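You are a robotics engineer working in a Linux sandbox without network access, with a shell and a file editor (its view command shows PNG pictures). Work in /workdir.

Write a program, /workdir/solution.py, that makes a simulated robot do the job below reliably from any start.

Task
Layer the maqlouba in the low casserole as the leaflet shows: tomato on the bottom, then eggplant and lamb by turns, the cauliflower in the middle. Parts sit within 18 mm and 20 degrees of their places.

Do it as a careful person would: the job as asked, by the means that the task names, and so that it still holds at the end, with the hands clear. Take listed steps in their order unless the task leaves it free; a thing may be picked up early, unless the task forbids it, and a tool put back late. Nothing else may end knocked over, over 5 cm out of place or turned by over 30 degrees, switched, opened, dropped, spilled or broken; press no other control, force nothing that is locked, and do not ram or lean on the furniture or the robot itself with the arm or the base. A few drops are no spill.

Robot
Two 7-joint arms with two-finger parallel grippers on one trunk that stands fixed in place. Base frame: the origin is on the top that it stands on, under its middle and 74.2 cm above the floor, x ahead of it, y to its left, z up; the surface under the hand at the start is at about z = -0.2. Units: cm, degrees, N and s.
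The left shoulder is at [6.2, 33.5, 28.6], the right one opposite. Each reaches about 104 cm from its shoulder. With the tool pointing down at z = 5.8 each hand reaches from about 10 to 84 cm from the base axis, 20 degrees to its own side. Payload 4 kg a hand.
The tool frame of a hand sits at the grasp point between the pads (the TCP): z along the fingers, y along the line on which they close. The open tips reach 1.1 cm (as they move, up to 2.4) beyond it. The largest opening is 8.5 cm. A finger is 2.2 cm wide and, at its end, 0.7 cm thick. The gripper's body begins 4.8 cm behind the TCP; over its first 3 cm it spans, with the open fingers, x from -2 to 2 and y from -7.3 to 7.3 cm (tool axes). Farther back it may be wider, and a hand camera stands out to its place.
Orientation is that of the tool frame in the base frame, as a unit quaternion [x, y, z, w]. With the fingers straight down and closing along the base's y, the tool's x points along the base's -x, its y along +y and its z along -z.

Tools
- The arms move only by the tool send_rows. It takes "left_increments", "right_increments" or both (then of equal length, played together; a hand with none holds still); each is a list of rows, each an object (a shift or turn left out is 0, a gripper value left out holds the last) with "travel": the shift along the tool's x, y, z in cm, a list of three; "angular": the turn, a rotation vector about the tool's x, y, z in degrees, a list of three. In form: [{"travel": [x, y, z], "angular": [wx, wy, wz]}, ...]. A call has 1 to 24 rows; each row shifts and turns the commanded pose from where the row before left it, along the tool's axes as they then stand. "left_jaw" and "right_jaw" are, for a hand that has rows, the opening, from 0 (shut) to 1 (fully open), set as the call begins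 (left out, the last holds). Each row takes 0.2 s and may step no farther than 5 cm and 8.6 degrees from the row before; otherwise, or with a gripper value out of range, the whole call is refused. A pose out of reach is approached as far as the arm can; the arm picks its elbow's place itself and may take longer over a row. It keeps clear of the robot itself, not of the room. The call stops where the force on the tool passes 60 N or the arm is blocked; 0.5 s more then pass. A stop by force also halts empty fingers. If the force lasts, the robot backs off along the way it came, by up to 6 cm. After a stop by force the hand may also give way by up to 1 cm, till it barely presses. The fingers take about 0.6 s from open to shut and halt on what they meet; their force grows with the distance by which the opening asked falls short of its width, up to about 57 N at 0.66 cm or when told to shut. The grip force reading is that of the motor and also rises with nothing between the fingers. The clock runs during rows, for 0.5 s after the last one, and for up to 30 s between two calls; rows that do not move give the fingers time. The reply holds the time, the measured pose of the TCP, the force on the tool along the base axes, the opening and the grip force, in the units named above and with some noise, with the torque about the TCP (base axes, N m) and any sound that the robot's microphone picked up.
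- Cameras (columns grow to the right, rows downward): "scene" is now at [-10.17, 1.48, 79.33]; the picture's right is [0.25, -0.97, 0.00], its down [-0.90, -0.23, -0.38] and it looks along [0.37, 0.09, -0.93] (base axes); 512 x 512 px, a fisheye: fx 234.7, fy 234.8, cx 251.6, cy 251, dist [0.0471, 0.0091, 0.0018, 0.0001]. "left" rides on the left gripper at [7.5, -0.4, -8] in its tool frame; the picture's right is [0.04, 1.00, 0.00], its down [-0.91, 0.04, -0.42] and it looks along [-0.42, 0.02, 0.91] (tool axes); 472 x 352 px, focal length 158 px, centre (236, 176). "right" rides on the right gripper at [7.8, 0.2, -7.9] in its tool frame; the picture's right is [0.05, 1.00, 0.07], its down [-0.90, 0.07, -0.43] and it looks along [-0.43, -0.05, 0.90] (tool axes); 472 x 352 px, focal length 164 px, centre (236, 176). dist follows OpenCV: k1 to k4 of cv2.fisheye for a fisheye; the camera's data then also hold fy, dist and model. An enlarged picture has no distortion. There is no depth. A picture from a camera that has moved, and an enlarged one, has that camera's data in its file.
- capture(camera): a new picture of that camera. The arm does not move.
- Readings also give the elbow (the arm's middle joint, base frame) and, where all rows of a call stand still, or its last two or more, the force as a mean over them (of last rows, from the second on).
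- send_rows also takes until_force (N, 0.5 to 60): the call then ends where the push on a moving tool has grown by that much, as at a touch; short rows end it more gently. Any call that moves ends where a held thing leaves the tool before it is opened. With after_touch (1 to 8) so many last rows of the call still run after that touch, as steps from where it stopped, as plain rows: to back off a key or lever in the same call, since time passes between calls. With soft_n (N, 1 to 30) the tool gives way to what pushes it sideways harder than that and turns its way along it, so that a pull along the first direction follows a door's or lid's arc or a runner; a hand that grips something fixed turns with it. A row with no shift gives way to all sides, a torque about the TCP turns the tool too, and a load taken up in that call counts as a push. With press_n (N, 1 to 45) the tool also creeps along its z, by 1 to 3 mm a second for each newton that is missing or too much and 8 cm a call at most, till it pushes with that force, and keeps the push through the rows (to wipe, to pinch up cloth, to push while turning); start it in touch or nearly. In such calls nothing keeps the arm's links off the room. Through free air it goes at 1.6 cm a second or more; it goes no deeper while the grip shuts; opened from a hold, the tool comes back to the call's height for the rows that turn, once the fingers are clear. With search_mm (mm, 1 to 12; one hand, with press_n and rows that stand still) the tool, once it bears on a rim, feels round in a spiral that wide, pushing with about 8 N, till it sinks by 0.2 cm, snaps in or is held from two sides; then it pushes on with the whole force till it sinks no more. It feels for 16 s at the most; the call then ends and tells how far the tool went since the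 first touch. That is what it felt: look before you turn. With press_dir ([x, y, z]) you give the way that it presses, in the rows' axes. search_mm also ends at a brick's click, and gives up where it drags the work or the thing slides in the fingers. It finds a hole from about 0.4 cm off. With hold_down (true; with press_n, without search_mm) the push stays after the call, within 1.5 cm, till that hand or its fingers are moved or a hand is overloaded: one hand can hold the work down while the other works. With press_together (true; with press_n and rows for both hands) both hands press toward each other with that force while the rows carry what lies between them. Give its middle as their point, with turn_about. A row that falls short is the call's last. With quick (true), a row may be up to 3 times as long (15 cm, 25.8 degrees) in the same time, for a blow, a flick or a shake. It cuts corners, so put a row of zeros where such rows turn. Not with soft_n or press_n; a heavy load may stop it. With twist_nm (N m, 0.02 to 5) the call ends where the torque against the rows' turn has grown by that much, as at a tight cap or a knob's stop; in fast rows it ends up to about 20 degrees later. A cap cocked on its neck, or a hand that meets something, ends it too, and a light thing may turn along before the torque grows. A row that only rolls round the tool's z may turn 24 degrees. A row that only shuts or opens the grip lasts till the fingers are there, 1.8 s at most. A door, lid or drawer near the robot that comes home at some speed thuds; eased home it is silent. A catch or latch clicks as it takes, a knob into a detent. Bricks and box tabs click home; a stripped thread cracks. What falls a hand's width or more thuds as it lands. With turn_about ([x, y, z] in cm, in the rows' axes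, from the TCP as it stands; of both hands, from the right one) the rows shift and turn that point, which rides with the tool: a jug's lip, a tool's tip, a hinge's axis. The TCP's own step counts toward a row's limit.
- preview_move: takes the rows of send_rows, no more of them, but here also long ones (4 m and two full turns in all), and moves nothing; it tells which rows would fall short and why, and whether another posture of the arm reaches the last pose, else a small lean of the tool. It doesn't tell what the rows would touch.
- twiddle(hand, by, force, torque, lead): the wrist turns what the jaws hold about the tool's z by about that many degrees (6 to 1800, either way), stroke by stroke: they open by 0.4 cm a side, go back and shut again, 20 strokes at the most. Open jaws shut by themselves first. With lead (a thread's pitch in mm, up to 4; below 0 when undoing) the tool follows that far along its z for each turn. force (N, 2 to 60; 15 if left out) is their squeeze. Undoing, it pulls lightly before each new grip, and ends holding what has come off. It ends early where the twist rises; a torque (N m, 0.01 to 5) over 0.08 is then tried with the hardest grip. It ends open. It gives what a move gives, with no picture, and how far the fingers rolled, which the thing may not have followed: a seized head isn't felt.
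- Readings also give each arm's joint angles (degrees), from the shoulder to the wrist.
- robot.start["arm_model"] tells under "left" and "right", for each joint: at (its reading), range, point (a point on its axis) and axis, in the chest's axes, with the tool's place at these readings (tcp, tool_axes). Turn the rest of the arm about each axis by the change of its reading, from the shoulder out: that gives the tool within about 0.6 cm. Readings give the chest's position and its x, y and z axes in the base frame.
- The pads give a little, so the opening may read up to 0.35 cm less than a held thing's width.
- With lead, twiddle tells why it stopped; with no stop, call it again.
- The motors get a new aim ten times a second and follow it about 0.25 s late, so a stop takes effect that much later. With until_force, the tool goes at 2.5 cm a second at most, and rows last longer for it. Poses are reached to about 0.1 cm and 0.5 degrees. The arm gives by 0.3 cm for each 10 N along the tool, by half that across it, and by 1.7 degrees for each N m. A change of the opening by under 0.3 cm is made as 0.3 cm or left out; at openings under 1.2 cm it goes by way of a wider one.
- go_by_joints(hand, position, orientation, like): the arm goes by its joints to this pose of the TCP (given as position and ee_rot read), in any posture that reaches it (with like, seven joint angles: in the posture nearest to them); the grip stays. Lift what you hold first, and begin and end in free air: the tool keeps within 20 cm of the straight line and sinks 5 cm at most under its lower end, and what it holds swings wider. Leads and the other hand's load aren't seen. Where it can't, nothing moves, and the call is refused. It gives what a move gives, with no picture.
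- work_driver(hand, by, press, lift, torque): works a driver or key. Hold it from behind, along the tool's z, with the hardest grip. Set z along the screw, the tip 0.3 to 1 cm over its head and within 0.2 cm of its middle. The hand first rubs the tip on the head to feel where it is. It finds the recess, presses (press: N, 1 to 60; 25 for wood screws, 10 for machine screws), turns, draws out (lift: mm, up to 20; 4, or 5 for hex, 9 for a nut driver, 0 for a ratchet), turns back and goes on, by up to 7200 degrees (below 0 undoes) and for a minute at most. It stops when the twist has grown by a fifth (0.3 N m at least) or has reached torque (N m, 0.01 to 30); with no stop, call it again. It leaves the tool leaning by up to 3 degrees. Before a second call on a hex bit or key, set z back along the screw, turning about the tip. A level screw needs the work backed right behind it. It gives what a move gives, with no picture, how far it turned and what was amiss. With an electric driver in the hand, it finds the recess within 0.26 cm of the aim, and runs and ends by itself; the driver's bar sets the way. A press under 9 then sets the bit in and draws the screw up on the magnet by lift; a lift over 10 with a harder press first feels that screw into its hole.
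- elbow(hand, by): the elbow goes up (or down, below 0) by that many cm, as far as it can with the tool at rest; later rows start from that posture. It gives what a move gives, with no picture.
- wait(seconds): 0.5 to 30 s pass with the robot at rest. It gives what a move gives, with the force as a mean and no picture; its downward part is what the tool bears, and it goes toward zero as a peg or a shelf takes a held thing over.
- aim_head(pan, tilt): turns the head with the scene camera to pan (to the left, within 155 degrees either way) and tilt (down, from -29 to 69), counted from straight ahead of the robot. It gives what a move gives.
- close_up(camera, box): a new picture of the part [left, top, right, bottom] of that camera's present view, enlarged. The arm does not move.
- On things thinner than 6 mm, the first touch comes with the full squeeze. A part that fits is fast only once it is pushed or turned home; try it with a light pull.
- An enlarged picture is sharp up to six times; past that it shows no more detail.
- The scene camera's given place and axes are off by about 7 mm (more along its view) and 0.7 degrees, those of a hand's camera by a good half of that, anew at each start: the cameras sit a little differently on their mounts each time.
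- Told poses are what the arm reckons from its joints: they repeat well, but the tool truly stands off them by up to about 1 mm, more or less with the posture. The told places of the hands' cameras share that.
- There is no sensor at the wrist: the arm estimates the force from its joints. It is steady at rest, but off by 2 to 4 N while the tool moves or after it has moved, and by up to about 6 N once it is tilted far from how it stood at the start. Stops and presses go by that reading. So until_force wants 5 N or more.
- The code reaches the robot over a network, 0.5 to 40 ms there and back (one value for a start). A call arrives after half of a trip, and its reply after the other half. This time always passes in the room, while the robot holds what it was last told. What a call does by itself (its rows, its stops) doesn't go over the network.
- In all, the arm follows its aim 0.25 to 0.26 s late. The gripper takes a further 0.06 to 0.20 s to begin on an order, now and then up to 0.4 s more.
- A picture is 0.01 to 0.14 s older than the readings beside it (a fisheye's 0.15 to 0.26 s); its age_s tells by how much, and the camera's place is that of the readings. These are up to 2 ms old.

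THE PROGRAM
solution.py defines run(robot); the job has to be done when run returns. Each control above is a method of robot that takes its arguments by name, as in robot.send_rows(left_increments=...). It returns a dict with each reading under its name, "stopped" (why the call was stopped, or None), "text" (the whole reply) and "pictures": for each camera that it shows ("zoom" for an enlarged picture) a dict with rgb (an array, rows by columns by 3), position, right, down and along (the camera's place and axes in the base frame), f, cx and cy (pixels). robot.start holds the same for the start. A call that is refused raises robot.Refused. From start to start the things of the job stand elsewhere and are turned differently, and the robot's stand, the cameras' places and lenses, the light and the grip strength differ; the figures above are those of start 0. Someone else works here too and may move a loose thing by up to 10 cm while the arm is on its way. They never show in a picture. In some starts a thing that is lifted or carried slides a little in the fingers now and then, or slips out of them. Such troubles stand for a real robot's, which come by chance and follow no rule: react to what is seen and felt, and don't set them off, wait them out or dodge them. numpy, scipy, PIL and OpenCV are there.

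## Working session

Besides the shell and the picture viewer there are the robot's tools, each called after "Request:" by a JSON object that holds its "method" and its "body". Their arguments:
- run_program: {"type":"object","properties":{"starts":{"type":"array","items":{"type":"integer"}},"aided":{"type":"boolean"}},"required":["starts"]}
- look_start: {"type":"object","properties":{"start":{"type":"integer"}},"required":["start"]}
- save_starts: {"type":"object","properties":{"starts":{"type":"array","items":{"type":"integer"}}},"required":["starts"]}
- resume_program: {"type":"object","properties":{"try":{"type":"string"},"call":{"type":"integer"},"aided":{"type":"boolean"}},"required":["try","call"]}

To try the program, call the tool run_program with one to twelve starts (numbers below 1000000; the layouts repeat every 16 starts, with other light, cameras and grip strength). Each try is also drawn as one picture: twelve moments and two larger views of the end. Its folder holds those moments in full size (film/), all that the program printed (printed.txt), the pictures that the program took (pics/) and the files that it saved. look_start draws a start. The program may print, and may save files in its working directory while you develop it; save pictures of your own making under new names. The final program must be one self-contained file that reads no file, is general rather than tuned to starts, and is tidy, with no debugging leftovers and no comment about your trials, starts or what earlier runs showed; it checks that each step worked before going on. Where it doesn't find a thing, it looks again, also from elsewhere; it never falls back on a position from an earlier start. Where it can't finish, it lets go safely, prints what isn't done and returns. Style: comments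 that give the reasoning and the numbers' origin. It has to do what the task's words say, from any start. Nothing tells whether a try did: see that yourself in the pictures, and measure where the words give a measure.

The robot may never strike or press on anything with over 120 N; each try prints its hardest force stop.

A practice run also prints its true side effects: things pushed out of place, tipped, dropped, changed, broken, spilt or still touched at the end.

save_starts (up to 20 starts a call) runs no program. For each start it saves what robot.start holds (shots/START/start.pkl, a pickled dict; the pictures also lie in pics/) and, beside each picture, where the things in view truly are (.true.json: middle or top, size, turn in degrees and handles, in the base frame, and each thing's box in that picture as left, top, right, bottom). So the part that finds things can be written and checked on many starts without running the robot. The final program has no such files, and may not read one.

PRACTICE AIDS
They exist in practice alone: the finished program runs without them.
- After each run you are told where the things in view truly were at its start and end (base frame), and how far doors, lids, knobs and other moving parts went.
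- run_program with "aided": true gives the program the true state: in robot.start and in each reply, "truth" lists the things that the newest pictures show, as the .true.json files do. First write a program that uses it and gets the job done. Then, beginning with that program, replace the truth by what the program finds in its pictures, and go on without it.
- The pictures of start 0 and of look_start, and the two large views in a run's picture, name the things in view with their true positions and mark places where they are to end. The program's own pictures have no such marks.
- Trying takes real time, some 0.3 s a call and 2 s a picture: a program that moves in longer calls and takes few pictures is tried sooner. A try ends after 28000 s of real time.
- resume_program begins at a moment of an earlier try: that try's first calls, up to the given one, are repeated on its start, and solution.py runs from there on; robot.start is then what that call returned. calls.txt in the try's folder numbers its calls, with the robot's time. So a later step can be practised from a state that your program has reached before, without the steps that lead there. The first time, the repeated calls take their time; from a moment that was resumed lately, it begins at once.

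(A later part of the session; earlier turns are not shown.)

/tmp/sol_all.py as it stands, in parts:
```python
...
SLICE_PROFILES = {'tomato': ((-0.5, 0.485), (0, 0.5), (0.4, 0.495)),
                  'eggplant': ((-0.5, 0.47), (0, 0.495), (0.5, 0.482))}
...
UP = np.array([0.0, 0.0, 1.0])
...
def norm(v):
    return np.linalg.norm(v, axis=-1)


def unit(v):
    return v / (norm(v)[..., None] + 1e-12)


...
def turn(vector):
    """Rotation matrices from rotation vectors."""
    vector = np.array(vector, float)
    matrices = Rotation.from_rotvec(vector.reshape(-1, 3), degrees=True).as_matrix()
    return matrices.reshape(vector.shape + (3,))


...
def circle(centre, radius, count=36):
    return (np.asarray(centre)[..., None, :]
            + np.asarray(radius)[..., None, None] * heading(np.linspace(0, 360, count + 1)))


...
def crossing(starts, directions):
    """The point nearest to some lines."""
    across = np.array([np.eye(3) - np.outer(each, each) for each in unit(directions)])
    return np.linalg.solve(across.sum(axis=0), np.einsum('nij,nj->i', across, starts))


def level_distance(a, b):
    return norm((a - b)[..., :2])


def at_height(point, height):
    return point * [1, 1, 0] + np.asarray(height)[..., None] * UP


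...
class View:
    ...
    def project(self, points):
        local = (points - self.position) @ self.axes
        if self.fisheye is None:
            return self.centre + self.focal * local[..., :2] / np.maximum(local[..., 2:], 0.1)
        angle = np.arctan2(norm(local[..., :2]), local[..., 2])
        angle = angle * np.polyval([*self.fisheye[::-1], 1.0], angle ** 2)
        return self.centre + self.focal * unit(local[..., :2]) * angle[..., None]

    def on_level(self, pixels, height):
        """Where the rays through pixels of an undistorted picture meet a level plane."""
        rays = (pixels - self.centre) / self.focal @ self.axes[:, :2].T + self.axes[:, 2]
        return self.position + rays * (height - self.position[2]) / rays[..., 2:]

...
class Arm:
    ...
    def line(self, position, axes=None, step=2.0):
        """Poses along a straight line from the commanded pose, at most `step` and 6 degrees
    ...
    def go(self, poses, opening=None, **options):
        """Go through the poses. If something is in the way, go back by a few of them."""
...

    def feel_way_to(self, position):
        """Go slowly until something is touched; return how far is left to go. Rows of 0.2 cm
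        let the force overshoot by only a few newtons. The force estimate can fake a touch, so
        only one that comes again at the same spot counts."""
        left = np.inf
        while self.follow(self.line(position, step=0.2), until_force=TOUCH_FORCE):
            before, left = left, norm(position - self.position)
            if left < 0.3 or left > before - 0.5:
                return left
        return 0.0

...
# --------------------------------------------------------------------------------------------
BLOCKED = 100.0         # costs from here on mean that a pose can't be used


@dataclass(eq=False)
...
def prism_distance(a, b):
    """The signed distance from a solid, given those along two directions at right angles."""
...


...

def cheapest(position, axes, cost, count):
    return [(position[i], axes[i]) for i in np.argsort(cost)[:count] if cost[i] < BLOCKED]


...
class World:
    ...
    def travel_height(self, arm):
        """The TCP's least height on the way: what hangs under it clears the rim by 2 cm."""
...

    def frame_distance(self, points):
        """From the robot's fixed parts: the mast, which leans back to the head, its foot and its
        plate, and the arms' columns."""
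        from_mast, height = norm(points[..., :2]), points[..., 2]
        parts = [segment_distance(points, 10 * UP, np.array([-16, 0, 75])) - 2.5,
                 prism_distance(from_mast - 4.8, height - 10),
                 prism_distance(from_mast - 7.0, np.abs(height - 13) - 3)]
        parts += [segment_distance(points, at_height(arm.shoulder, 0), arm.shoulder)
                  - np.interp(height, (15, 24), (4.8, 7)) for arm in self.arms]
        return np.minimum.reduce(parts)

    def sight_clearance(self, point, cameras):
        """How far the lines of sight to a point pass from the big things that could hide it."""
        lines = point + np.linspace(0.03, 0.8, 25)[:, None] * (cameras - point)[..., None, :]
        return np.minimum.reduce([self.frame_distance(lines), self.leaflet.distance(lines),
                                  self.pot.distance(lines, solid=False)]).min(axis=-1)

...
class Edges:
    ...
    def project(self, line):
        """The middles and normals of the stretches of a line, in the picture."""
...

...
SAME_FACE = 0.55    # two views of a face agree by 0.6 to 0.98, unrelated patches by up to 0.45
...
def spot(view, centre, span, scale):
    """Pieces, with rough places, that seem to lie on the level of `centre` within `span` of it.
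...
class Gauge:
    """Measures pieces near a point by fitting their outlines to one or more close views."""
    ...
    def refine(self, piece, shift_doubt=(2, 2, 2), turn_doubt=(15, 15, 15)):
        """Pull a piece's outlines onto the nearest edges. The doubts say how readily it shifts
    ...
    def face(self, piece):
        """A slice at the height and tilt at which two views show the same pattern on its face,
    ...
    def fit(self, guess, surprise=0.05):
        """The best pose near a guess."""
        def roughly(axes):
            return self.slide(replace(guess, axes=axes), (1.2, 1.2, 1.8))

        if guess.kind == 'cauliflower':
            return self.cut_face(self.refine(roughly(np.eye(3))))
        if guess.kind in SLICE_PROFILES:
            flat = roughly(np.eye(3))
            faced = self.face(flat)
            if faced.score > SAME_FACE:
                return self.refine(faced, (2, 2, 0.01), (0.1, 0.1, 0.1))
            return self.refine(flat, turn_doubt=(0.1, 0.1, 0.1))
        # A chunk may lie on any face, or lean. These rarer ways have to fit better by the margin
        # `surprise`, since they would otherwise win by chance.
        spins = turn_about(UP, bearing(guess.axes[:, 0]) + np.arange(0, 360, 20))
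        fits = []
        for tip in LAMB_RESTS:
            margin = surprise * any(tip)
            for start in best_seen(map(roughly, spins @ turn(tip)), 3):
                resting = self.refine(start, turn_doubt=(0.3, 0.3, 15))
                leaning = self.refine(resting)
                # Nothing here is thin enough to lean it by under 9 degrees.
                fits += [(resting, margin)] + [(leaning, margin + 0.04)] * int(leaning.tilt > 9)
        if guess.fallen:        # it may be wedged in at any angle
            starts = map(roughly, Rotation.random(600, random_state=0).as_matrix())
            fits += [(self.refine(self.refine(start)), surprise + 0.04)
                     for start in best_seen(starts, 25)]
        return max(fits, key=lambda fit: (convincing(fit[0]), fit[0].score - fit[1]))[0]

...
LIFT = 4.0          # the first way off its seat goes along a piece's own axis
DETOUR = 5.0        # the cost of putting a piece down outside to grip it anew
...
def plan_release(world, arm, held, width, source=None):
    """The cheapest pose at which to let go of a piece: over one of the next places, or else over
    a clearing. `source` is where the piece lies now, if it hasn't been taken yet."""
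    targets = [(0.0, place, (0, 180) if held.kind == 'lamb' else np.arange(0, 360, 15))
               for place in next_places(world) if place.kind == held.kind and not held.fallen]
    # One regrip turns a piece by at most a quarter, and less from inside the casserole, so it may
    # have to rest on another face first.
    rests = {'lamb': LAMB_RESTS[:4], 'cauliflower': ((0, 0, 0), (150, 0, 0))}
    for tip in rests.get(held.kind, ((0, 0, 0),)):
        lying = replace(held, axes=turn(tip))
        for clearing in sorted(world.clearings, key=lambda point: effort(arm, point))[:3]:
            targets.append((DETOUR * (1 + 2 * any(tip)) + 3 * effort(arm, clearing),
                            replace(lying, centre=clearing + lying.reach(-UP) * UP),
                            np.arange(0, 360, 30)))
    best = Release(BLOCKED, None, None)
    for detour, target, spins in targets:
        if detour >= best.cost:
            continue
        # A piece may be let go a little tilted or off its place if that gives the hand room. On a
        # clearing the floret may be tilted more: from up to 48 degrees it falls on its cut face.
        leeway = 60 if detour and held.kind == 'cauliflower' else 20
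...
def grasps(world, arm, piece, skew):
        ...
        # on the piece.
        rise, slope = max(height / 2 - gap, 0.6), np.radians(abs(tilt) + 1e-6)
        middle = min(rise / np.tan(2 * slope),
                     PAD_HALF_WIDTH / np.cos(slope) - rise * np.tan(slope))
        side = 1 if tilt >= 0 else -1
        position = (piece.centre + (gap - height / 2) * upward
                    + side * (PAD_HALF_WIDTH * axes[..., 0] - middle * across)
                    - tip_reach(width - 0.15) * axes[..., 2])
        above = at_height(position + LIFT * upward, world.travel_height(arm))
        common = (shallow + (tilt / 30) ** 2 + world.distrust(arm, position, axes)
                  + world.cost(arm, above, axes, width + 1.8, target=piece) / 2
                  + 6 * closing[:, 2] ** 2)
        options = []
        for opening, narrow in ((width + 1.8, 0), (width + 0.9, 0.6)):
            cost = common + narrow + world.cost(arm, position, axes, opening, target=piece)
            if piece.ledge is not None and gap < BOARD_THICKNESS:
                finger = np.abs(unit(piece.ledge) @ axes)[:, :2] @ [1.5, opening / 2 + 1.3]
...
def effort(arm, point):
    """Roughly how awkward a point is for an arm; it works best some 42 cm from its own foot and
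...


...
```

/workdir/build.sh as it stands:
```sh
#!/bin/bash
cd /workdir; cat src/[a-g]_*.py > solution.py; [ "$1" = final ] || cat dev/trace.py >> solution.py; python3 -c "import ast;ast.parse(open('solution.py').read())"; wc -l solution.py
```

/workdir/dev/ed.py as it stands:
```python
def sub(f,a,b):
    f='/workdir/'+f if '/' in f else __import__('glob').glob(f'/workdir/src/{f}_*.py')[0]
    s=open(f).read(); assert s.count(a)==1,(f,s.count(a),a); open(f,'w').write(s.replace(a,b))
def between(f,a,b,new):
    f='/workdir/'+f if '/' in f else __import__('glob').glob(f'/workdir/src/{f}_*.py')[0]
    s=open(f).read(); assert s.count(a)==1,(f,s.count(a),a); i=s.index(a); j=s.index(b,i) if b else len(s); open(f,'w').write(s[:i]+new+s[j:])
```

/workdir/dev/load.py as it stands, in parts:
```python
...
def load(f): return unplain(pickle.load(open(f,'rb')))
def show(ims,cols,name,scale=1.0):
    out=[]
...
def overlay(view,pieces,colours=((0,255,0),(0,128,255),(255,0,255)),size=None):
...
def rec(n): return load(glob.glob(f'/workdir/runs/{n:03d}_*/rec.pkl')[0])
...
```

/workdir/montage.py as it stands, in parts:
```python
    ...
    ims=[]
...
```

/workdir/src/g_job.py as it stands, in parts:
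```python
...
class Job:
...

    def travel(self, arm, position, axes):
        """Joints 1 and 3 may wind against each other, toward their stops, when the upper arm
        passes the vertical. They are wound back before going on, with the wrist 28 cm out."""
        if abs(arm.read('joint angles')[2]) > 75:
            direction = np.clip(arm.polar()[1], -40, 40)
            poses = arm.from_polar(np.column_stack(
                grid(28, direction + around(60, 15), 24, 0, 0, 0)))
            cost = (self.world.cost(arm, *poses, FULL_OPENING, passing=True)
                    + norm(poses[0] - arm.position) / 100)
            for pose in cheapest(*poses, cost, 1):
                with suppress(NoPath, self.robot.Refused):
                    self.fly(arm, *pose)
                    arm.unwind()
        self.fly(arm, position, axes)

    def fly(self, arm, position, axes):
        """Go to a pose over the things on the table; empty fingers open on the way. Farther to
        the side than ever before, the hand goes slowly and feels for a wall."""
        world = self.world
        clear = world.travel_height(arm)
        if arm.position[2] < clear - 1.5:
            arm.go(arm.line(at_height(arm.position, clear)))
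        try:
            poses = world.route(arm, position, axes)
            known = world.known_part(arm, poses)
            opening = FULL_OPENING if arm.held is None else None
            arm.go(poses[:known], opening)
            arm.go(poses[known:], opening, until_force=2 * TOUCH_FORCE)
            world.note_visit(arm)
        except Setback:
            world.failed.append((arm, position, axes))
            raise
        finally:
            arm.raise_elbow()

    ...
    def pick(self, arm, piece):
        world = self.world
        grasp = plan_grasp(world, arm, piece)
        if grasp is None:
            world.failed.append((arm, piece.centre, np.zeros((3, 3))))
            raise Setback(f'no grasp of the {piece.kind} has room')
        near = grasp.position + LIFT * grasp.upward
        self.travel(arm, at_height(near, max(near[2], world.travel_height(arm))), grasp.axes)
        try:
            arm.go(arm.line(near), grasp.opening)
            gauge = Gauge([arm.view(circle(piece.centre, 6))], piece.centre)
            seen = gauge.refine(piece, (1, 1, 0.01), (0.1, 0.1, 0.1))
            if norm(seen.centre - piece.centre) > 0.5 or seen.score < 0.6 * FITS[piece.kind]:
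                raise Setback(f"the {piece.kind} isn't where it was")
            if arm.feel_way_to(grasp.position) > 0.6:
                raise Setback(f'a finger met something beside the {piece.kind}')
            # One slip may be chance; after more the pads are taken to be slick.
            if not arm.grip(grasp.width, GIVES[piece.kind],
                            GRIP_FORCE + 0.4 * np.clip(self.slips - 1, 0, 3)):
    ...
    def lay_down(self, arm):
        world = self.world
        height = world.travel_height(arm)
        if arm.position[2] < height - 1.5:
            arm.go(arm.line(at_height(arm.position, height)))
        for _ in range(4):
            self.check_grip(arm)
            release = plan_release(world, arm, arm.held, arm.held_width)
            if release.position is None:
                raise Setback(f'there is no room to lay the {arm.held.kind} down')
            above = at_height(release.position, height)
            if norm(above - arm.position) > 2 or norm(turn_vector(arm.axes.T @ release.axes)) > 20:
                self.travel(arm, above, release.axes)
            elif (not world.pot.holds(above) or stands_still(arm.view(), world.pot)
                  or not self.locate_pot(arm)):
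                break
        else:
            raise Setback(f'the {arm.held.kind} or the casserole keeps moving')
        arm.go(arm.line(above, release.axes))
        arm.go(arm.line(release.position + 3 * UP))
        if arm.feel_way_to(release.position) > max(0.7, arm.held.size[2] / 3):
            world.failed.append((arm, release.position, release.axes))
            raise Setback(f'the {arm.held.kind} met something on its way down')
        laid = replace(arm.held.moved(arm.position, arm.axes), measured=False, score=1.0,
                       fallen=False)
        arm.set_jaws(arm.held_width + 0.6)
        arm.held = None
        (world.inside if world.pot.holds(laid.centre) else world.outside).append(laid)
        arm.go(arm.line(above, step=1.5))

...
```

```bash
cd /workdir && sed -n '/^6[0-9][0-9]s inspect/,$p' runs/040_start48/log.txt | grep -v "^  review" | sed 's/  */ /g' | cut -c1-150 | head -52; grep -B3 -A12 -m1 "^712s" runs/040_start48/log.txt >/dev/null; cd dev; python - <<'E'
from load import *
R=load('/workdir/runs/040_start48/rec.pkl'); ims=[]
for i,r in enumerate(R[:83]):
    if i>68 and r[0]=='inspect':
        views,g,res,pot=r[1]; ims+=[overlay(v,[res],size=250) for v in views[:2]]
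    if i>68 and r[0]=='hand': ims.append(overlay(r[1][0][0],[r[1][1],r[1][2]],size=250))
show(ims,4,'a')
E
```

```text
652s inspect left lamb [29.22 33.64 1.9 ] 2 -> lamb [29.32 34.12 1.33] t0 s0.64 ledge err [ 0.12 0.02 -0.07] T0
 grasp c0.31 w3.9 o5.7 lean15 dir-136 held[ 0. -0. 1.65] j[ 21. 25. -16.]
 near [-0.12 0.04 0. ] s0.52
 jaws 3.76 -> 3.84 F2.2 [ 0.4 -0.1 0.3]
 hand d[ 0.03 0.06 -0.08] r[-0. -0. 0.] lamb [29.31 34.04 12.28] t0 s0.47 ledge err [ 0.01 -0.06 0.08] T0 w-0.10 F2.4
 release c1.60 [28.8 -6.19 4.63] lean15 j[ 7. 57. -19.]
 hand d[ 0.06 0.02 -0.01] r[-0. 1. 0.] lamb [28.71 -5.89 12.27] t1 s0.48 ledge err [-0.09 -0.19 0.07] T0 w-0.10 F2.1
 release c0.78 [28.82 -6.14 4.63] lean15 j[ 7. 58. -19.]
706s inspect left lamb [18.67 15.96 1.9 ] 3 -> None
712s inspect left lamb [12.5 15.1 1.32] 2 -> lamb [12.52 15.1 1.32] t167 s0.61 ledge err [ 0.02 -0.1 0.12] T171
 grasp c1.30 w3.9 o5.7 lean29 dir-83 held[ 0.21 -0. 1.76] j[-24. 37. 34.]
 near [ 0.2 0.01 -0. ] s0.61
 jaws 3.76 -> 3.81 F0.1 [1.7 1.1 0.6]
 jaws 3.67 -> 3.71 F0.9 [2.1 1.7 0.5]
 jaws 3.63 -> 3.67 F3.0 [2.1 1.6 0.7]
 hand d[ 0.21 0.02 -0.13] r[-0. 1. 0.] lamb [12.64 14.21 12.2 ] t167 s0.48 ledge err [ 0.14 -0.09 0.1 ] T171 w-0.10 F2.4
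 release c16.95 [10.39 2.2 3.03] lean31 j[-75. 31. 8.]
 hand d[ 0.08 -0.01 -0.03] r[-0. 1. 0.] lamb [10.05 2. 12.17] t179 s0.52 ledge err [0.25 0.1 0.17] T176 w-0.10 F2.2
 release c16.66 [10.34 2.16 3.04] lean31 j[-75. 32. 8.]
768s inspect left lamb [9.99 1.95 1.41] 2 -> lamb [9.64 1.46 1.25] t169 s0.63 err [-0.06 -0.04 0.05] T171
 grasp c2.02 w4.3 o6.1 lean25 dir-74 held[ 0. -0. 1.72] j[-34. 39. 51.]
 near [0.15 0.03 0. ] s0.56
 jaws 4.14 -> 4.11 F0.1 [2.3 1.1 0.5]
 jaws 4.05 -> 4.01 F0.4 [1.4 1.4 0.1]
 jaws 3.96 -> 4.01 F0.0 [1.5 1.5 0.2]
 jaws 3.87 -> 3.94 F1.7 [1.4 1.4 0.2]
 hand d[-0.1 0.03 -0.05] r[-0. 0. -0.] lamb [ 9.8 0.69 12.32] t169 s0.17 err [ 0.2 -0.81 11.12] T171 w-0.13 F0.0
 in lay_down left 82
Trying again: the lamb isn't in the fingers.
818s inspect left lamb [9.85 0.76 1.9 ] 2 -> lamb [9.59 1.48 1.3 ] t169 s0.67 err [-0.01 -0.02 0.1 ] T171
 grasp c2.80 w4.3 o6.1 lean25 dir-78 held[0. 0. 1.72] j[-29. 41. 53.]
 near [ 0.25 -0.06 0. ] s0.55
 jaws 4.14 -> 4.11 F0.0 [0.3 0.6 2. ]
 jaws 4.05 -> 4.05 F0.2 [0.3 0.7 2.2]
 jaws 3.96 -> 3.94 F0.3 [0. 0.9 2.3]
 jaws 3.92 -> 3.94 F1.0 [0.2 0.7 2.1]
 jaws 3.89 -> 3.91 F1.8 [0.4 0.7 2.1]
 hand d[ 0.62 -0.05 0.1 ] r[-0. 2. 0.] lamb [10.24 0.92 11.94] t168 s0.20 err [ 0.64 -0.68 10.74] T171 w-0.17 F0.1
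 in lay_down left 86
Trying again: the lamb isn't in the fingers.
873s inspect left lamb [9.74 0.7 1.9 ] 2 -> lamb [9.55 1.51 1.22] t169 s0.65 err [-0.05 -0.09 0.02] T171
 grasp None
 in pick left 88
Trying again: no grasp of the lamb has room.
894s inspect right lamb [9.55 1.51 1.22] 2 -> lamb [9.65 1.55 1.3 ] t168 s0.55 ledge err [ 0.05 -0.05 0.1 ] T171
 grasp None
 in pick right 90
Trying again: no grasp of the lamb has room.
902s inspect right lamb [9.65 1.55 1.3 ] 2 -> lamb [9.61 1.5 1.22] t180 s0.51 err [ 0.01 -0.1 0.02] T171
 grasp c2.29 w4.3 o6.1 lean23 dir-83 held[0. 0. 1.72] j[ 32. 39. -31.]
 near [-0.02 -0.01 -0. ] s0.36
 jaws 4.14 -> 4.11 F0.0 [ 1. -0.7 0.1]
```

View /workdir/v/a.png

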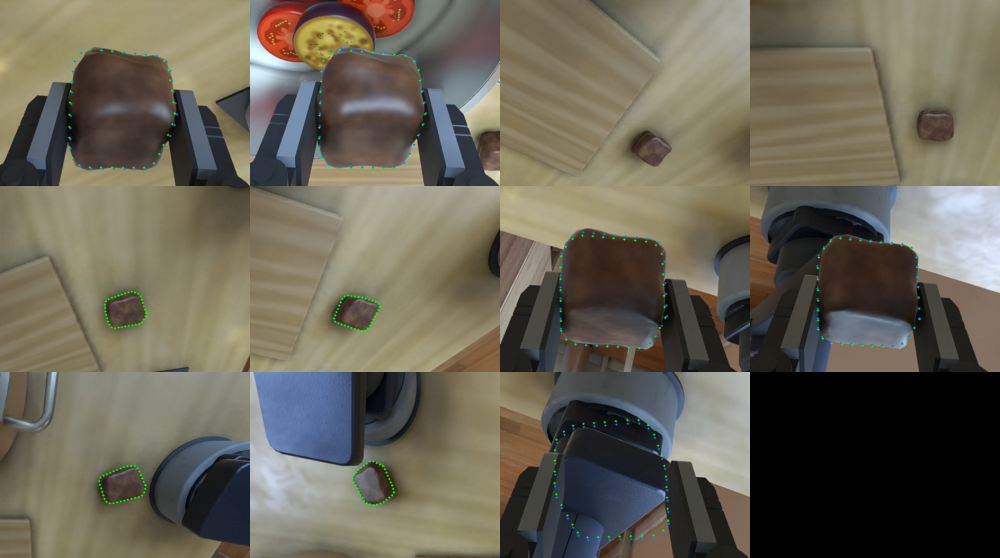

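```bash
cd /workdir/dev; python - <<'E'
from load import *
R=load('/workdir/runs/040_start48/rec.pkl'); ims=[]
V=[v for i,r in enumerate(R) if i>78 and r[0]=='inspect' for v in r[1][0]]
seen=[]
for v in V:
    if any(norm(v.position-p)<3 for p in seen): continue
    seen.append(v.position); im=np.ascontiguousarray(v.rgb.copy())
    for z,r,c in ((0,5.5,(255,0,0)),(10,7,(0,255,0)),(16,7,(255,255,0))):
        P=circle(z*UP,r,72); ok=((P-v.position)@v.axes[:,2])>1
        for q in v.project(P[ok]): cv2.circle(im,(int(q[0]),int(q[1])),3,c,-1)
    k=330/max(im.shape[:2]); ims.append(cv2.resize(im,None,fx=k,fy=k,interpolation=cv2.INTER_AREA)); print(v.position,end=' ')
show(ims[:6],3,'a')
E
```

```text
[18.26 -1.73 21.18] [ 6.21  6.81 21.15] [13.22 -4.16 21.16] [14.7   8.84 21.52] [ 8.89 -4.34 21.46] [ 34.54 -26.15  21.39] [ 37.59 -36.95  21.37] [ 54.98 -39.44  21.39] [ 56.07 -26.52  21.41] [21.19  6.91 21.56] [10.05  7.53 21.45] [ 9.74 10.78 21.68] [48.74 14.73 20.95] [38.54  6.36 21.01] 
```

View /workdir/v/a.png

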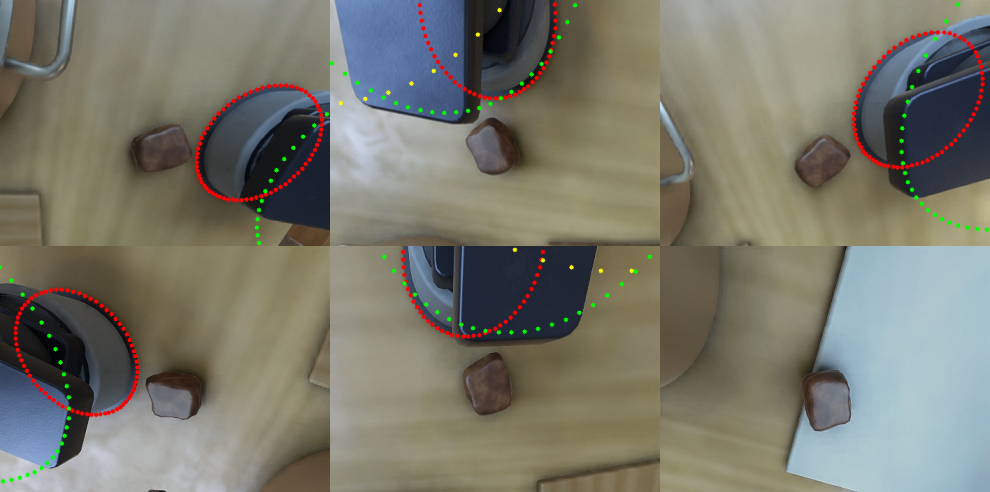

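```bash
cd /workdir/dev; python - <<'E'
from load import *
R=load('/workdir/runs/040_start48/rec.pkl')
V=[v for i,r in enumerate(R) if i>78 and r[0]=='inspect' for v in r[1][0]]
S=[]
for v in V:
    if not any(norm(v.position-p.position)<3 for p in S): S.append(v)
def ray(v,px):
    k=330/max(v.rgb.shape[:2]); return v.on_level(np.array(px)/k,0)-v.position
for obs in ({1:(138,122),2:(245,195),3:(80,135),4:(245,88)},{1:(28,103),2:(228,105),3:(58,218),4:(130,94)}):
    P=np.array([S[i].position for i in obs]); D=np.array([ray(S[i],p) for i,p in obs.items()]); c=crossing(P,D); print(c,norm(np.cross(unit(D),c-P)))
E
cd ..; sed -n '/^902s inspect/,$p' runs/040_start48/log.txt | grep -v -E "^  (review|jaws|near| in)" | sed 's/  */ /g' | cut -c1-130 | head -44
```

```text
[ 7.09  2.72 10.08] [0.26 0.2  0.29 0.19]
[ 7.29 -2.55 10.33] [0.24 0.31 0.2  0.09]
902s inspect right lamb [9.65 1.55 1.3 ] 2 -> lamb [9.61 1.5 1.22] t180 s0.51 err [ 0.01 -0.1 0.02] T171
 grasp c2.29 w4.3 o6.1 lean23 dir-83 held[0. 0. 1.72] j[ 32. 39. -31.]
 hand d[ 0.19 -0.12 -0.47] r[ 0. -0. 0.] lamb [ 9.96 1.66 12.57] t180 s0.41 err [ 0.36 -0.04 0.37] T171 w-0.10 F1.2
 release c17.34 [ 29.17 -27.78 3.77] lean22 j[-1. 41. 1.]
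 hand d[ 0.07 -0.05 0.19] r[ 0. 0. -0.] lamb [ 28.83 -27.69 12.38] t180 s0.33 err [0.23 0.01 0.28] T171 w-0.10 F0.5
 release c16.73 [ 29.2 -27.82 3.97] lean23 j[-1. 42. 1.]
949s inspect right lamb [ 28.85 -27.74 2.54] 2 -> lamb [ 28.63 -27.73 2.39] t170 s0.64 err [ 0.03 -0.03 0.09] T171
 grasp c0.44 w3.9 o5.7 lean17 dir-65 held[0. 0. 1.65] j[ 9. 34. 28.]
 hand d[-0.08 -0.08 0.1 ] r[ 0. 2. -0.] lamb [ 28.73 -28.36 12.17] t169 s0.38 err [-0.07 -0.26 -0.03] T171 w-0.10 F2.3
 release c17.06 [ 59.63 -32.4 3.05] lean17 j[ 15. 62. -44.]
 hand d[ 0.02 0.16 -0.02] r[0. 1. 0.] lamb [ 59.28 -31.95 12.18] t179 s0.37 err [ 0.08 -0.15 0.08] T178 w-0.10 F2.1
 release c16.40 [ 59.76 -32.32 3.02] lean18 j[ 16. 63. -44.]
1002s inspect right lamb [ 59.4 -31.85 1.4 ] 2 -> lamb [ 59.09 -31.75 1.16] t170 s0.64 ledge err [-0.01 -0.05 -0.04] T171
 grasp c1.52 w3.9 o5.7 lean12 dir27 held[0. 0. 1.52] j[ -7. 22. 107.]
 hand d[-0.08 -0.01 -0.1 ] r[0. 0. 0.] lamb [ 58.51 -32.14 12.42] t170 s0.52 ledge err [-0.09 0.06 0.12] T171 w-0.10 F2.3
 release c20.91 [10.25 1.86 2.84] lean28 j[ 21. 53. -22.]
 hand d[-0.41 -0.24 -0.1 ] r[ 0. -1. 0.] lamb [ 9.22 1.55 12.85] t159 s0.47 ledge err [0.12 0.05 0.15] T159 w-0.10 F2.5
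 release c19.54 [10.63 1.8 2.58] lean27 j[ 21. 52. -22.]
1052s inspect right lamb [9.61 1.5 1.61] 2 -> lamb [9.12 1.64 1.35] t174 s0.50 err [0.02 0.04 0.15] T171
 grasp None
Trying again: no grasp of the lamb has room.
1071s inspect left lamb [9.12 1.64 1.35] 2 -> lamb [9.01 1.63 1.26] t171 s0.58 err [-0.09 0.03 0.06] T171
 grasp None
Trying again: no grasp of the lamb has room.
1079s inspect left lamb [9.01 1.63 1.26] 2 -> lamb [9.02 1.68 1.28] t174 s0.65 ledge err [-0.08 0.08 0.08] T171
 grasp None
Trying again: no grasp of the lamb has room.
1099s inspect right lamb [9.02 1.68 1.28] 2 -> lamb [9.09 1.62 1.32] t169 s0.50 err [-0.01 0.02 0.12] T171
 grasp None
Trying again: no grasp of the lamb has room.
1108s inspect right lamb [9.09 1.62 1.32] 2 -> lamb [9.07 1.59 1.38] t167 s0.52 err [-0.03 -0.01 0.18] T171
 grasp None
Trying again: no grasp of the lamb has room.
1126s inspect left lamb [9.07 1.59 1.38] 2 -> lamb [9. 1.63 1.27] t172 s0.60 err [-0.1 0.03 0.07] T171
 grasp None
Trying again: no grasp of the lamb has room.
1134s inspect left lamb [9. 1.63 1.27] 2 -> lamb [8.99 1.66 1.33] t173 s0.63 ledge err [-0.11 0.06 0.13] T171
 grasp None
Trying again: no grasp of the lamb has room.
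1153s inspect right lamb [8.99 1.66 1.33] 2 -> lamb [9.06 1.58 1.29] t167 s0.49 err [-0.04 -0.02 0.09] T171
 grasp None
Trying again: no grasp of the lamb has room.
1162s inspect right lamb [9.06 1.58 1.29] 2 -> lamb [9.08 1.61 1.39] t167 s0.50 err [-0.02 0.01 0.19] T171
 grasp None
```

```bash
cd /workdir; python - <<'E'
import sys; sys.path.insert(0,'dev')
from ed import *
sub('e','''            if faced.score > SAME_FACE:
                return self.refine(faced, (2, 2, 0.01), (0.1, 0.1, 0.1))
            return self.refine(flat, turn_doubt=(0.1, 0.1, 0.1))
''','''            if faced.score < SAME_FACE:
                return self.refine(flat, turn_doubt=(0.1, 0.1, 0.1))
            # The outline only shifts it within the plane of its face.
            found, normal = faced, faced.axes[:, 2]
            for _ in range(2):
                found = self.refine(found, (2, 2, 0.01), (0.1, 0.1, 0.1))
                found.centre += (faced.centre - found.centre) @ normal / normal[2] * UP
            return found
''')
sub('c','prism_distance(from_mast - 7.0, np.abs(height - 13) - 3)]','prism_distance(from_mast - PLATE_RADIUS, np.abs(height - 12) - 4)]')
sub('c','''can't be used
''','''can't be used
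PLATE_RADIUS = 7.7      # a plate juts this far from the head's mast, 8 cm over the table
''')
sub('c','''def cheapest(''','''def under_open_sky(points):
    """The nearest points from which a piece can be lifted past the mast's plate."""
    outward = at_height(points, 0)
    return points + unit(outward) * np.maximum(PLATE_RADIUS + 4.5 - norm(outward), 0)[..., None]


def cheapest(''')
sub('f','above = at_height(position + LIFT * upward, world.travel_height(arm))','above = at_height(under_open_sky(position + LIFT * upward), world.travel_height(arm))')
sub('f','''    for tip in rests.get(held.kind, ((0, 0, 0),)):
        lying = replace(held, axes=turn(tip))
        for clearing in sorted(world.clearings, key=lambda point: effort(arm, point))[:3]:
            targets.append((DETOUR * (1 + 2 * any(tip)) + 3 * effort(arm, clearing),
''','''    clearings = sorted(((effort(arm, point) + world.crowding(point), point)
                        for point in world.clearings), key=itemgetter(0))
    for tip in rests.get(held.kind, ((0, 0, 0),)):
        lying = replace(held, axes=turn(tip))
        for awkward, clearing in clearings[:4]:
            targets.append((DETOUR * (1 + (tip[0] / 60) ** 2) + 3 * awkward,
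''')
sub('c','''    def sight_clearance(''','''    def crowding(self, point):
        """A cost for a spot at which big things keep the hand from leaning to every side."""
        gaps = [each(point) for each in (self.frame_distance, self.pot.distance,
                                         self.leaflet.distance)]
        return np.sum(np.minimum(np.array(gaps) / 8 - 2, 0) ** 2)

    def sight_clearance(''')
sub('g','''        world = self.world
        clear = world.travel_height(arm)
        if arm.position[2] < clear - 1.5:
            arm.go(arm.line(at_height(arm.position, clear)))
        try:
''','''        world = self.world
        self.rise(arm)
        try:
''')
sub('g','''    def travel(self''','''    def rise(self, arm):
        height = self.world.travel_height(arm)
        if arm.position[2] < height - 1.5:
            arm.go_to(under_open_sky(arm.position))
            arm.go_to(at_height(arm.position, height))

    def travel(self''')
sub('g','''        if arm.position[2] < height - 1.5:
            arm.go(arm.line(at_height(arm.position, height)))
        for _''','''        self.rise(arm)
        for _''')
sub('g','''        self.travel(arm, at_height(near, max(near[2], world.travel_height(arm))), grasp.axes)
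        try:
            arm.go(arm.line(near), grasp.opening)
''','''        entry = under_open_sky(near)
        self.travel(arm, at_height(entry, max(near[2], world.travel_height(arm))), grasp.axes)
        try:
            arm.go(arm.line(entry), grasp.opening)
            arm.go_to(near)
''')
sub('b','''    def feel_way_to(''','''    def go_to(self, position):
        if norm(position - self.position) > 0.01:
            self.go(self.line(position))

    def feel_way_to(''')
E
./build.sh; cd dev; python - <<'E'
from load import *
for f in sorted(glob.glob('/workdir/runs/0[34][890]_*/rec.pkl')):
    for i,r in enumerate(load(f)):
        if r[0]=='inspect' and r[1][2] and r[1][2].kind in SLICE_PROFILES and r[1][2].tilt>12:
            views,g,res,pot=r[1]; point=at_height(g.centre,pot.table+2)
            sp=[p for v in views for p in spot(v,point,6,pot.scale) if level_distance(p.centre,point)<3.2]
            p=Gauge(views,point).fit(replace(res,axes=np.eye(3),centre=np.mean([s.centre for s in sp],0)))
            t=min([t for t in r[2] if t['name'].startswith(res.kind)],key=lambda t:norm(p.centre-t['centre']))
            print(t['tilt'],round((res.centre-t['centre'])[2],2),round(res.score,2),'>',round((p.centre-t['centre'])[2],2),round(p.score,2),end=' | ')
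E
```

```text
2037 solution.py
21 0.14 0.8 > 0.1 0.8 | 18 0.29 0.63 > 0.12 0.72 | 16 0.12 0.7 > 0.07 0.69 | 22 0.3 0.63 > 0.09 0.74 | 28 0.38 0.56 > 0.07 0.72 | 14 0.23 0.76 > 0.11 0.76 | 16 0.16 0.73 > 0.07 0.73 | 28 0.37 0.67 > 0.05 0.74 | 15 0.19 0.72 > 0.12 0.67 | 16 0.2 0.79 > 0.08 0.82 | 17 0.0 0.77 > -0.02 0.76 | 15 0.21 0.74 > 0.15 0.73 | 29 0.39 0.54 > 0.08 0.67 | 25 0.21 0.78 > 0.13 0.79 | 17 0.16 0.79 > 0.14 0.8 | 
```

Request:
{"method": "run_program", "body": {"starts": [48,23,25,61,28,31], "aided": true}}

```text
start 48: the program ran to its end; ended at 1091 s after 700 calls; force stops 0; side effects: none; picture: runs/041_start48/film.png
truly, at the start (base frame, cm): low casserole middle [34.5, -5.5, 4.0], turned -87.0 degrees; tomato slice middle [59.4, -31.8, 0.4], turned -49.0 degrees; tomato slice middle [21.8, -42.0, 1.5], turned 49.0 degrees; tomato slice middle [40.8, -44.1, 1.5], turned -97.0 degrees; tomato slice middle [10.0, 2.0, 0.4], turned -76.0 degrees; tomato slice middle [28.9, -27.7, 1.5], turned 124.0 degrees; tomato slice middle [41.2, -32.0, 1.5], turned 76.0 degrees; tomato slice middle [20.5, -28.2, 1.5], turned -12.0 degrees; eggplant slice middle [16.3, 30.4, 0.5], turned 168.0 degrees; lamb chunk middle [18.8, 15.4, 2.6], turned -10.0 degrees; eggplant slice middle [34.3, 21.8, 1.8], turned -114.0 degrees; lamb chunk middle [24.5, 17.6, 2.6], turned -149.0 degrees; eggplant slice middle [43.8, 31.8, 1.7], turned -156.0 degrees; lamb chunk middle [29.2, 34.1, 1.4], turned -47.0 degrees; cauliflower floret middle [41.8, 14.8, 2.7], turned 30.0 degrees; leaflet middle [61.4, -4.2, 13.0], turned -87.0 degrees
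truly, at the end (base frame, cm): low casserole middle [34.5, -5.5, 4.0], turned -87.0 degrees; tomato slice middle [40.7, -8.7, 0.9], turned -136.0 degrees; tomato slice middle [34.1, 1.5, 0.9], turned -38.0 degrees; tomato slice middle [34.4, -5.5, 0.9], turned -95.0 degrees; tomato slice middle [28.2, -2.3, 0.9], turned -134.0 degrees; tomato slice middle [34.7, -12.6, 0.9], turned -173.0 degrees; tomato slice middle [28.8, -9.2, 0.9], turned 79.0 degrees; tomato slice middle [40.0, -1.9, 0.9], turned 141.0 degrees; eggplant slice middle [41.0, -5.2, 2.3], turned 36.0 degrees; lamb chunk middle [37.7, -10.3, 3.1], turned -149.0 degrees; eggplant slice middle [31.6, -11.3, 2.3], turned -113.0 degrees; lamb chunk middle [37.3, -0.2, 3.1], turned 154.0 degrees; eggplant slice middle [31.0, -0.1, 2.3], turned -151.0 degrees; lamb chunk middle [28.9, -5.9, 3.1], turned -89.0 degrees; cauliflower floret middle [34.6, -5.4, 3.2], turned 46.0 degrees; white cutting board middle [32.0, -38.5, 0.3], turned -91.0 degrees

start 23: the program ran to its end; ended at 849 s after 511 calls; force stops 0; side effects: none; picture: runs/041_start23/film.png
truly, at the start (base frame, cm): low casserole middle [30.4, -10.1, 3.5], turned -75.0 degrees; tomato slice middle [18.6, -32.1, 0.6], turned -91.0 degrees; tomato slice middle [15.7, 19.4, 1.1], turned -133.0 degrees; tomato slice middle [4.4, -48.7, -0.2], turned -44.0 degrees; tomato slice middle [26.3, -41.1, 1.0], turned 100.0 degrees; tomato slice middle [28.5, -60.8, -0.2], turned -93.0 degrees; tomato slice middle [54.1, -41.8, -0.2], turned -116.0 degrees; tomato slice middle [42.5, -50.4, 1.0], turned -23.0 degrees; eggplant slice middle [7.0, 21.5, -0.1], turned -42.0 degrees; lamb chunk middle [41.6, 22.6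, 0.8], turned 101.0 degrees; eggplant slice middle [43.7, -39.0, 1.2], turned 180.0 degrees; lamb chunk middle [15.3, 9.3, 2.1], turned -49.0 degrees; eggplant slice middle [38.9, 10.6, 1.2], turned -19.0 degrees; lamb chunk middle [28.3, 23.5, 2.1], turned -41.0 degrees; cauliflower floret middle [8.8, 6.6, 0.8], turned 52.0 degrees; leaflet middle [58.2, -8.6, 12.4], turned -83.0 degrees
truly, at the end (base frame, cm): low casserole middle [30.3, -10.2, 3.5], turned -75.0 degrees; tomato slice middle [35.3, -5.6, 0.3], turned -47.0 degrees; tomato slice middle [28.6, -3.1, 0.3], turned -178.0 degrees; tomato slice middle [37.5, -12.1, 0.3], turned -138.0 degrees; tomato slice middle [23.4, -8.4, 0.3], turned 100.0 degrees; tomato slice middle [25.4, -15.5, 0.3], turned -124.0 degrees; tomato slice middle [32.1, -17.3, 0.3], turned -101.0 degrees; tomato slice middle [30.4, -10.2, 0.3], turned -24.0 degrees; eggplant slice middle [28.0, -16.8, 1.7], turned 169.0 degrees; lamb chunk middle [34.7, -14.5, 2.6], turned 44.0 degrees; eggplant slice middle [36.8, -8.6, 1.7], turned 179.0 degrees; lamb chunk middle [32.0, -4.4, 2.6], turned -17.0 degrees; eggplant slice middle [25.7, -5.3, 1.7], turned -19.0 degrees; lamb chunk middle [24.3, -11.5, 2.6], turned -76.0 degrees; cauliflower floret middle [30.5, -9.9, 2.6], turned 67.0 degrees; white cutting board middle [33.4, -39.1, -0.2], turned -87.0 degrees

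start 25: the program ran to its end; ended at 828 s after 492 calls; force stops 0; side effects: none; picture: runs/041_start25/film.png
truly, at the start (base frame, cm): low casserole middle [29.0, -21.2, 3.4], turned -89.0 degrees; tomato slice middle [0.5, -43.2, -0.2], turned -73.0 degrees; tomato slice middle [16.5, -39.7, 0.9], turned -123.0 degrees; tomato slice middle [37.2, -53.1, 0.9], turned 133.0 degrees; tomato slice middle [30.8, -47.1, 0.9], turned 114.0 degrees; tomato slice middle [34.0, -62.5, 0.9], turned 29.0 degrees; tomato slice middle [39.8, -39.6, 0.9], turned 147.0 degrees; tomato slice middle [45.0, -54.9, 0.9], turned -91.0 degrees; eggplant slice middle [9.5, 8.1, 0.5], turned -111.0 degrees; lamb chunk middle [29.9, 17.1, 0.8], turned -95.0 degrees; eggplant slice middle [11.6, -2.0, 0.8], turned -57.0 degrees; lamb chunk middle [14.7, 17.4, 0.8], turned 92.0 degrees; eggplant slice middle [37.1, 15.0, 0.7], turned -63.0 degrees; lamb chunk middle [27.2, -0.1, 1.9], turned -168.0 degrees; cauliflower floret middle [8.3, -10.9, 0.8], turned 117.0 degrees; leaflet middle [56.0, -20.7, 12.4], turned -89.0 degrees
truly, at the end (base frame, cm): low casserole middle [29.0, -21.2, 3.4], turned -89.0 degrees; tomato slice middle [22.7, -17.7, 0.3], turned 17.0 degrees; tomato slice middle [22.9, -24.8, 0.3], turned -93.0 degrees; tomato slice middle [35.2, -24.7, 0.3], turned 134.0 degrees; tomato slice middle [28.9, -14.1, 0.3], turned -170.0 degrees; tomato slice middle [29.2, -28.3, 0.3], turned -1.0 degrees; tomato slice middle [35.2, -17.6, 0.3], turned 148.0 degrees; tomato slice middle [29.1, -21.4, 0.3], turned -75.0 degrees; eggplant slice middle [25.5, -15.5, 1.7], turned -157.0 degrees; lamb chunk middle [32.1, -26.3, 2.5], turned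 -148.0 degrees; eggplant slice middle [25.7, -27.2, 1.7], turned -26.0 degrees; lamb chunk middle [22.6, -21.4, 2.5], turned -90.0 degrees; eggplant slice middle [35.7, -21.2, 1.7], turned -62.0 degrees; lamb chunk middle [32.0, -16.2, 2.5], turned 152.0 degrees; cauliflower floret middle [29.0, -21.3, 2.6], turned -154.0 degrees; white cutting board middle [30.8, -49.9, -0.3], turned -86.0 degrees

start 61: the program ran to its end; ended at 810 s after 503 calls; force stops 0; side effects: none; picture: runs/041_start61/film.png
truly, at the start (base frame, cm): low casserole middle [32.3, -15.1, 3.1], turned -79.0 degrees; tomato slice middle [23.1, -41.7, 1.0], turned -76.0 degrees; tomato slice middle [11.0, -48.0, -0.3], turned 154.0 degrees; tomato slice middle [17.5, -59.4, 0.9], turned 20.0 degrees; tomato slice middle [32.1, -42.2, 1.0], turned 34.0 degrees; tomato slice middle [10.1, -23.1, -0.3], turned 2.0 degrees; tomato slice middle [40.9, -39.9, 1.0], turned -85.0 degrees; tomato slice middle [33.2, -52.6, 1.0], turned 8.0 degrees; eggplant slice middle [16.3, 11.9, -0.1], turned 157.0 degrees; lamb chunk middle [35.9, 1.7, 1.9], turned 107.0 degrees; eggplant slice middle [27.3, 15.3, 1.1], turned -37.0 degrees; lamb chunk middle [26.6, 4.6, 1.9], turned -15.0 degrees; eggplant slice middle [38.7, 22.6, -0.1], turned -83.0 degrees; lamb chunk middle [11.3, -5.6, 0.7], turned 88.0 degrees; cauliflower floret middle [48.2, 14.0, 0.7], turned -127.0 degrees; small serving board middle [32.6, 8.0, -0.2], turned -92.0 degrees
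truly, at the end (base frame, cm): low casserole middle [32.3, -15.1, 3.1], turned -79.0 degrees; tomato slice middle [26.1, -13.1, 0.2], turned -96.0 degrees; tomato slice middle [31.1, -8.7, 0.2], turned 151.0 degrees; tomato slice middle [33.6, -21.8, 0.2], turned -61.0 degrees; tomato slice middle [27.5, -19.5, 0.2], turned 45.0 degrees; tomato slice middle [37.1, -11.0, 0.2], turned -180.0 degrees; tomato slice middle [32.3, -15.2, 0.2], turned -87.0 degrees; tomato slice middle [38.6, -17.3, 0.2], turned 19.0 degrees; eggplant slice middle [30.2, -21.2, 1.5], turned -147.0 degrees; lamb chunk middle [26.9, -16.3, 2.3], turned 99.0 degrees; eggplant slice middle [28.2, -10.4, 1.5], turned 5.0 degrees; lamb chunk middle [34.4, -9.4, 2.3], turned -20.0 degrees; eggplant slice middle [38.3, -14.0, 1.5], turned -117.0 degrees; lamb chunk middle [35.9, -19.5, 2.3], turned 43.0 degrees; cauliflower floret middle [32.3, -15.2, 2.4], turned -116.0 degrees; white cutting board middle [32.6, -48.6, -0.2], turned -92.0 degrees

start 28: the program ran to its end; ended at 868 s after 538 calls; force stops 0; side effects: none; picture: runs/041_start28/film.png
truly, at the start (base frame, cm): low casserole middle [31.9, 0.2, 3.9], turned -81.0 degrees; tomato slice middle [56.8, -27.5, 0.4], turned 54.0 degrees; tomato slice middle [31.7, -47.3, 0.4], turned 164.0 degrees; tomato slice middle [23.2, -37.1, 1.6], turned -104.0 degrees; tomato slice middle [28.2, 17.1, 1.6], turned -148.0 degrees; tomato slice middle [43.0, -41.4, 1.6], turned -85.0 degrees; tomato slice middle [40.3, -25.1, 1.6], turned -72.0 degrees; tomato slice middle [21.6, -29.1, 1.3], turned 15.0 degrees; eggplant slice middle [55.2, 29.5, 0.5], turned -168.0 degrees; lamb chunk middle [24.6, 37.1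, 1.3], turned 1.0 degrees; eggplant slice middle [35.0, 26.3, 1.8], turned 150.0 degrees; lamb chunk middle [13.1, 14.5, 1.3], turned -159.0 degrees; eggplant slice middle [33.7, -19.3, 1.8], turned 103.0 degrees; lamb chunk middle [26.3, 29.7, 2.6], turned 142.0 degrees; cauliflower floret middle [15.3, 32.8, 1.4], turned -118.0 degrees; leaflet middle [60.2, 2.8, 13.0], turned -83.0 degrees
truly, at the end (base frame, cm): low casserole middle [25.4, 1.8, 3.9], turned -81.0 degrees; tomato slice middle [19.0, 4.3, 0.9], turned 77.0 degrees; tomato slice middle [31.5, -0.7, 0.9], turned -151.0 degrees; tomato slice middle [30.7, 6.1, 0.9], turned 116.0 degrees; tomato slice middle [24.3, 8.7, 0.9], turned -139.0 degrees; tomato slice middle [25.5, 1.9, 0.9], turned -90.0 degrees; tomato slice middle [26.4, -4.8, 0.9], turned -63.0 degrees; tomato slice middle [19.7, -2.5, 0.9], turned -9.0 degrees; eggplant slice middle [31.9, 2.7, 2.2], turned -100.0 degrees; lamb chunk middle [19.5, 1.0, 3.1], turned -82.0 degrees; eggplant slice middle [21.2, 6.9, 2.2], turned 39.0 degrees; lamb chunk middle [29.0, -2.8, 3.1], turned -144.0 degrees; eggplant slice middle [23.0, -4.2, 2.2], turned 96.0 degrees; lamb chunk middle [27.3, 7.1, 3.1], turned 157.0 degrees; cauliflower floret middle [26.0, 2.6, 3.1], turned -77.0 degrees; white cutting board middle [35.3, -29.1, 0.4], turned -93.0 degrees

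start 31: the program ran to its end; ended at 797 s after 504 calls; force stops 0; side effects: none; picture: runs/041_start31/film.png
truly, at the start (base frame, cm): low casserole middle [32.9, 0.8, 3.9], turned -80.0 degrees; tomato slice middle [25.5, -28.1, 1.6], turned -148.0 degrees; tomato slice middle [16.4, -33.8, 0.4], turned -95.0 degrees; tomato slice middle [29.0, 32.9, 1.6], turned -58.0 degrees; tomato slice middle [6.4, -14.4, 0.4], turned 129.0 degrees; tomato slice middle [36.4, -47.0, 0.4], turned -93.0 degrees; tomato slice middle [22.4, 29.9, 1.6], turned 57.0 degrees; tomato slice middle [45.2, -34.5, 1.6], turned 9.0 degrees; eggplant slice middle [35.9, -22.8, 1.7], turned -104.0 degrees; lamb chunk middle [30.7, 21.7, 2.6], turned 4.0 degrees; eggplant slice middle [39.1, 21.0, 1.7], turned 55.0 degrees; lamb chunk middle [46.9, 20.2, 2.6], turned -152.0 degrees; eggplant slice middle [45.6, -25.1, 1.7], turned -124.0 degrees; lamb chunk middle [15.9, 18.4, 1.3], turned 70.0 degrees; cauliflower floret middle [51.2, 33.1, 1.4], turned -71.0 degrees; leaflet middle [63.1, 1.6, 13.0], turned -88.0 degrees
truly, at the end (base frame, cm): low casserole middle [32.9, 0.8, 3.9], turned -80.0 degrees; tomato slice middle [27.7, -3.7, 0.9], turned -137.0 degrees; tomato slice middle [39.9, -1.8, 0.9], turned 65.0 degrees; tomato slice middle [31.8, 7.8, 0.9], turned -62.0 degrees; tomato slice middle [26.3, 3.2, 0.9], turned 108.0 degrees; tomato slice middle [34.1, -6.1, 0.9], turned -98.0 degrees; tomato slice middle [38.6, 5.5, 0.9], turned -73.0 degrees; tomato slice middle [32.9, 0.9, 0.9], turned 3.0 degrees; eggplant slice middle [30.8, -5.3, 2.3], turned -94.0 degrees; lamb chunk middle [36.8, -3.6, 3.1], turned 40.0 degrees; eggplant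 slice middle [28.8, 6.0, 2.3], turned 50.0 degrees; lamb chunk middle [34.9, 6.2, 3.1], turned 161.0 degrees; eggplant slice middle [39.2, 2.0, 2.3], turned -129.0 degrees; lamb chunk middle [27.1, -0.1, 3.1], turned 101.0 degrees; cauliflower floret middle [33.0, 0.9, 3.1], turned 149.0 degrees; white cutting board middle [35.7, -27.0, 0.4], turned -86.0 degrees
```

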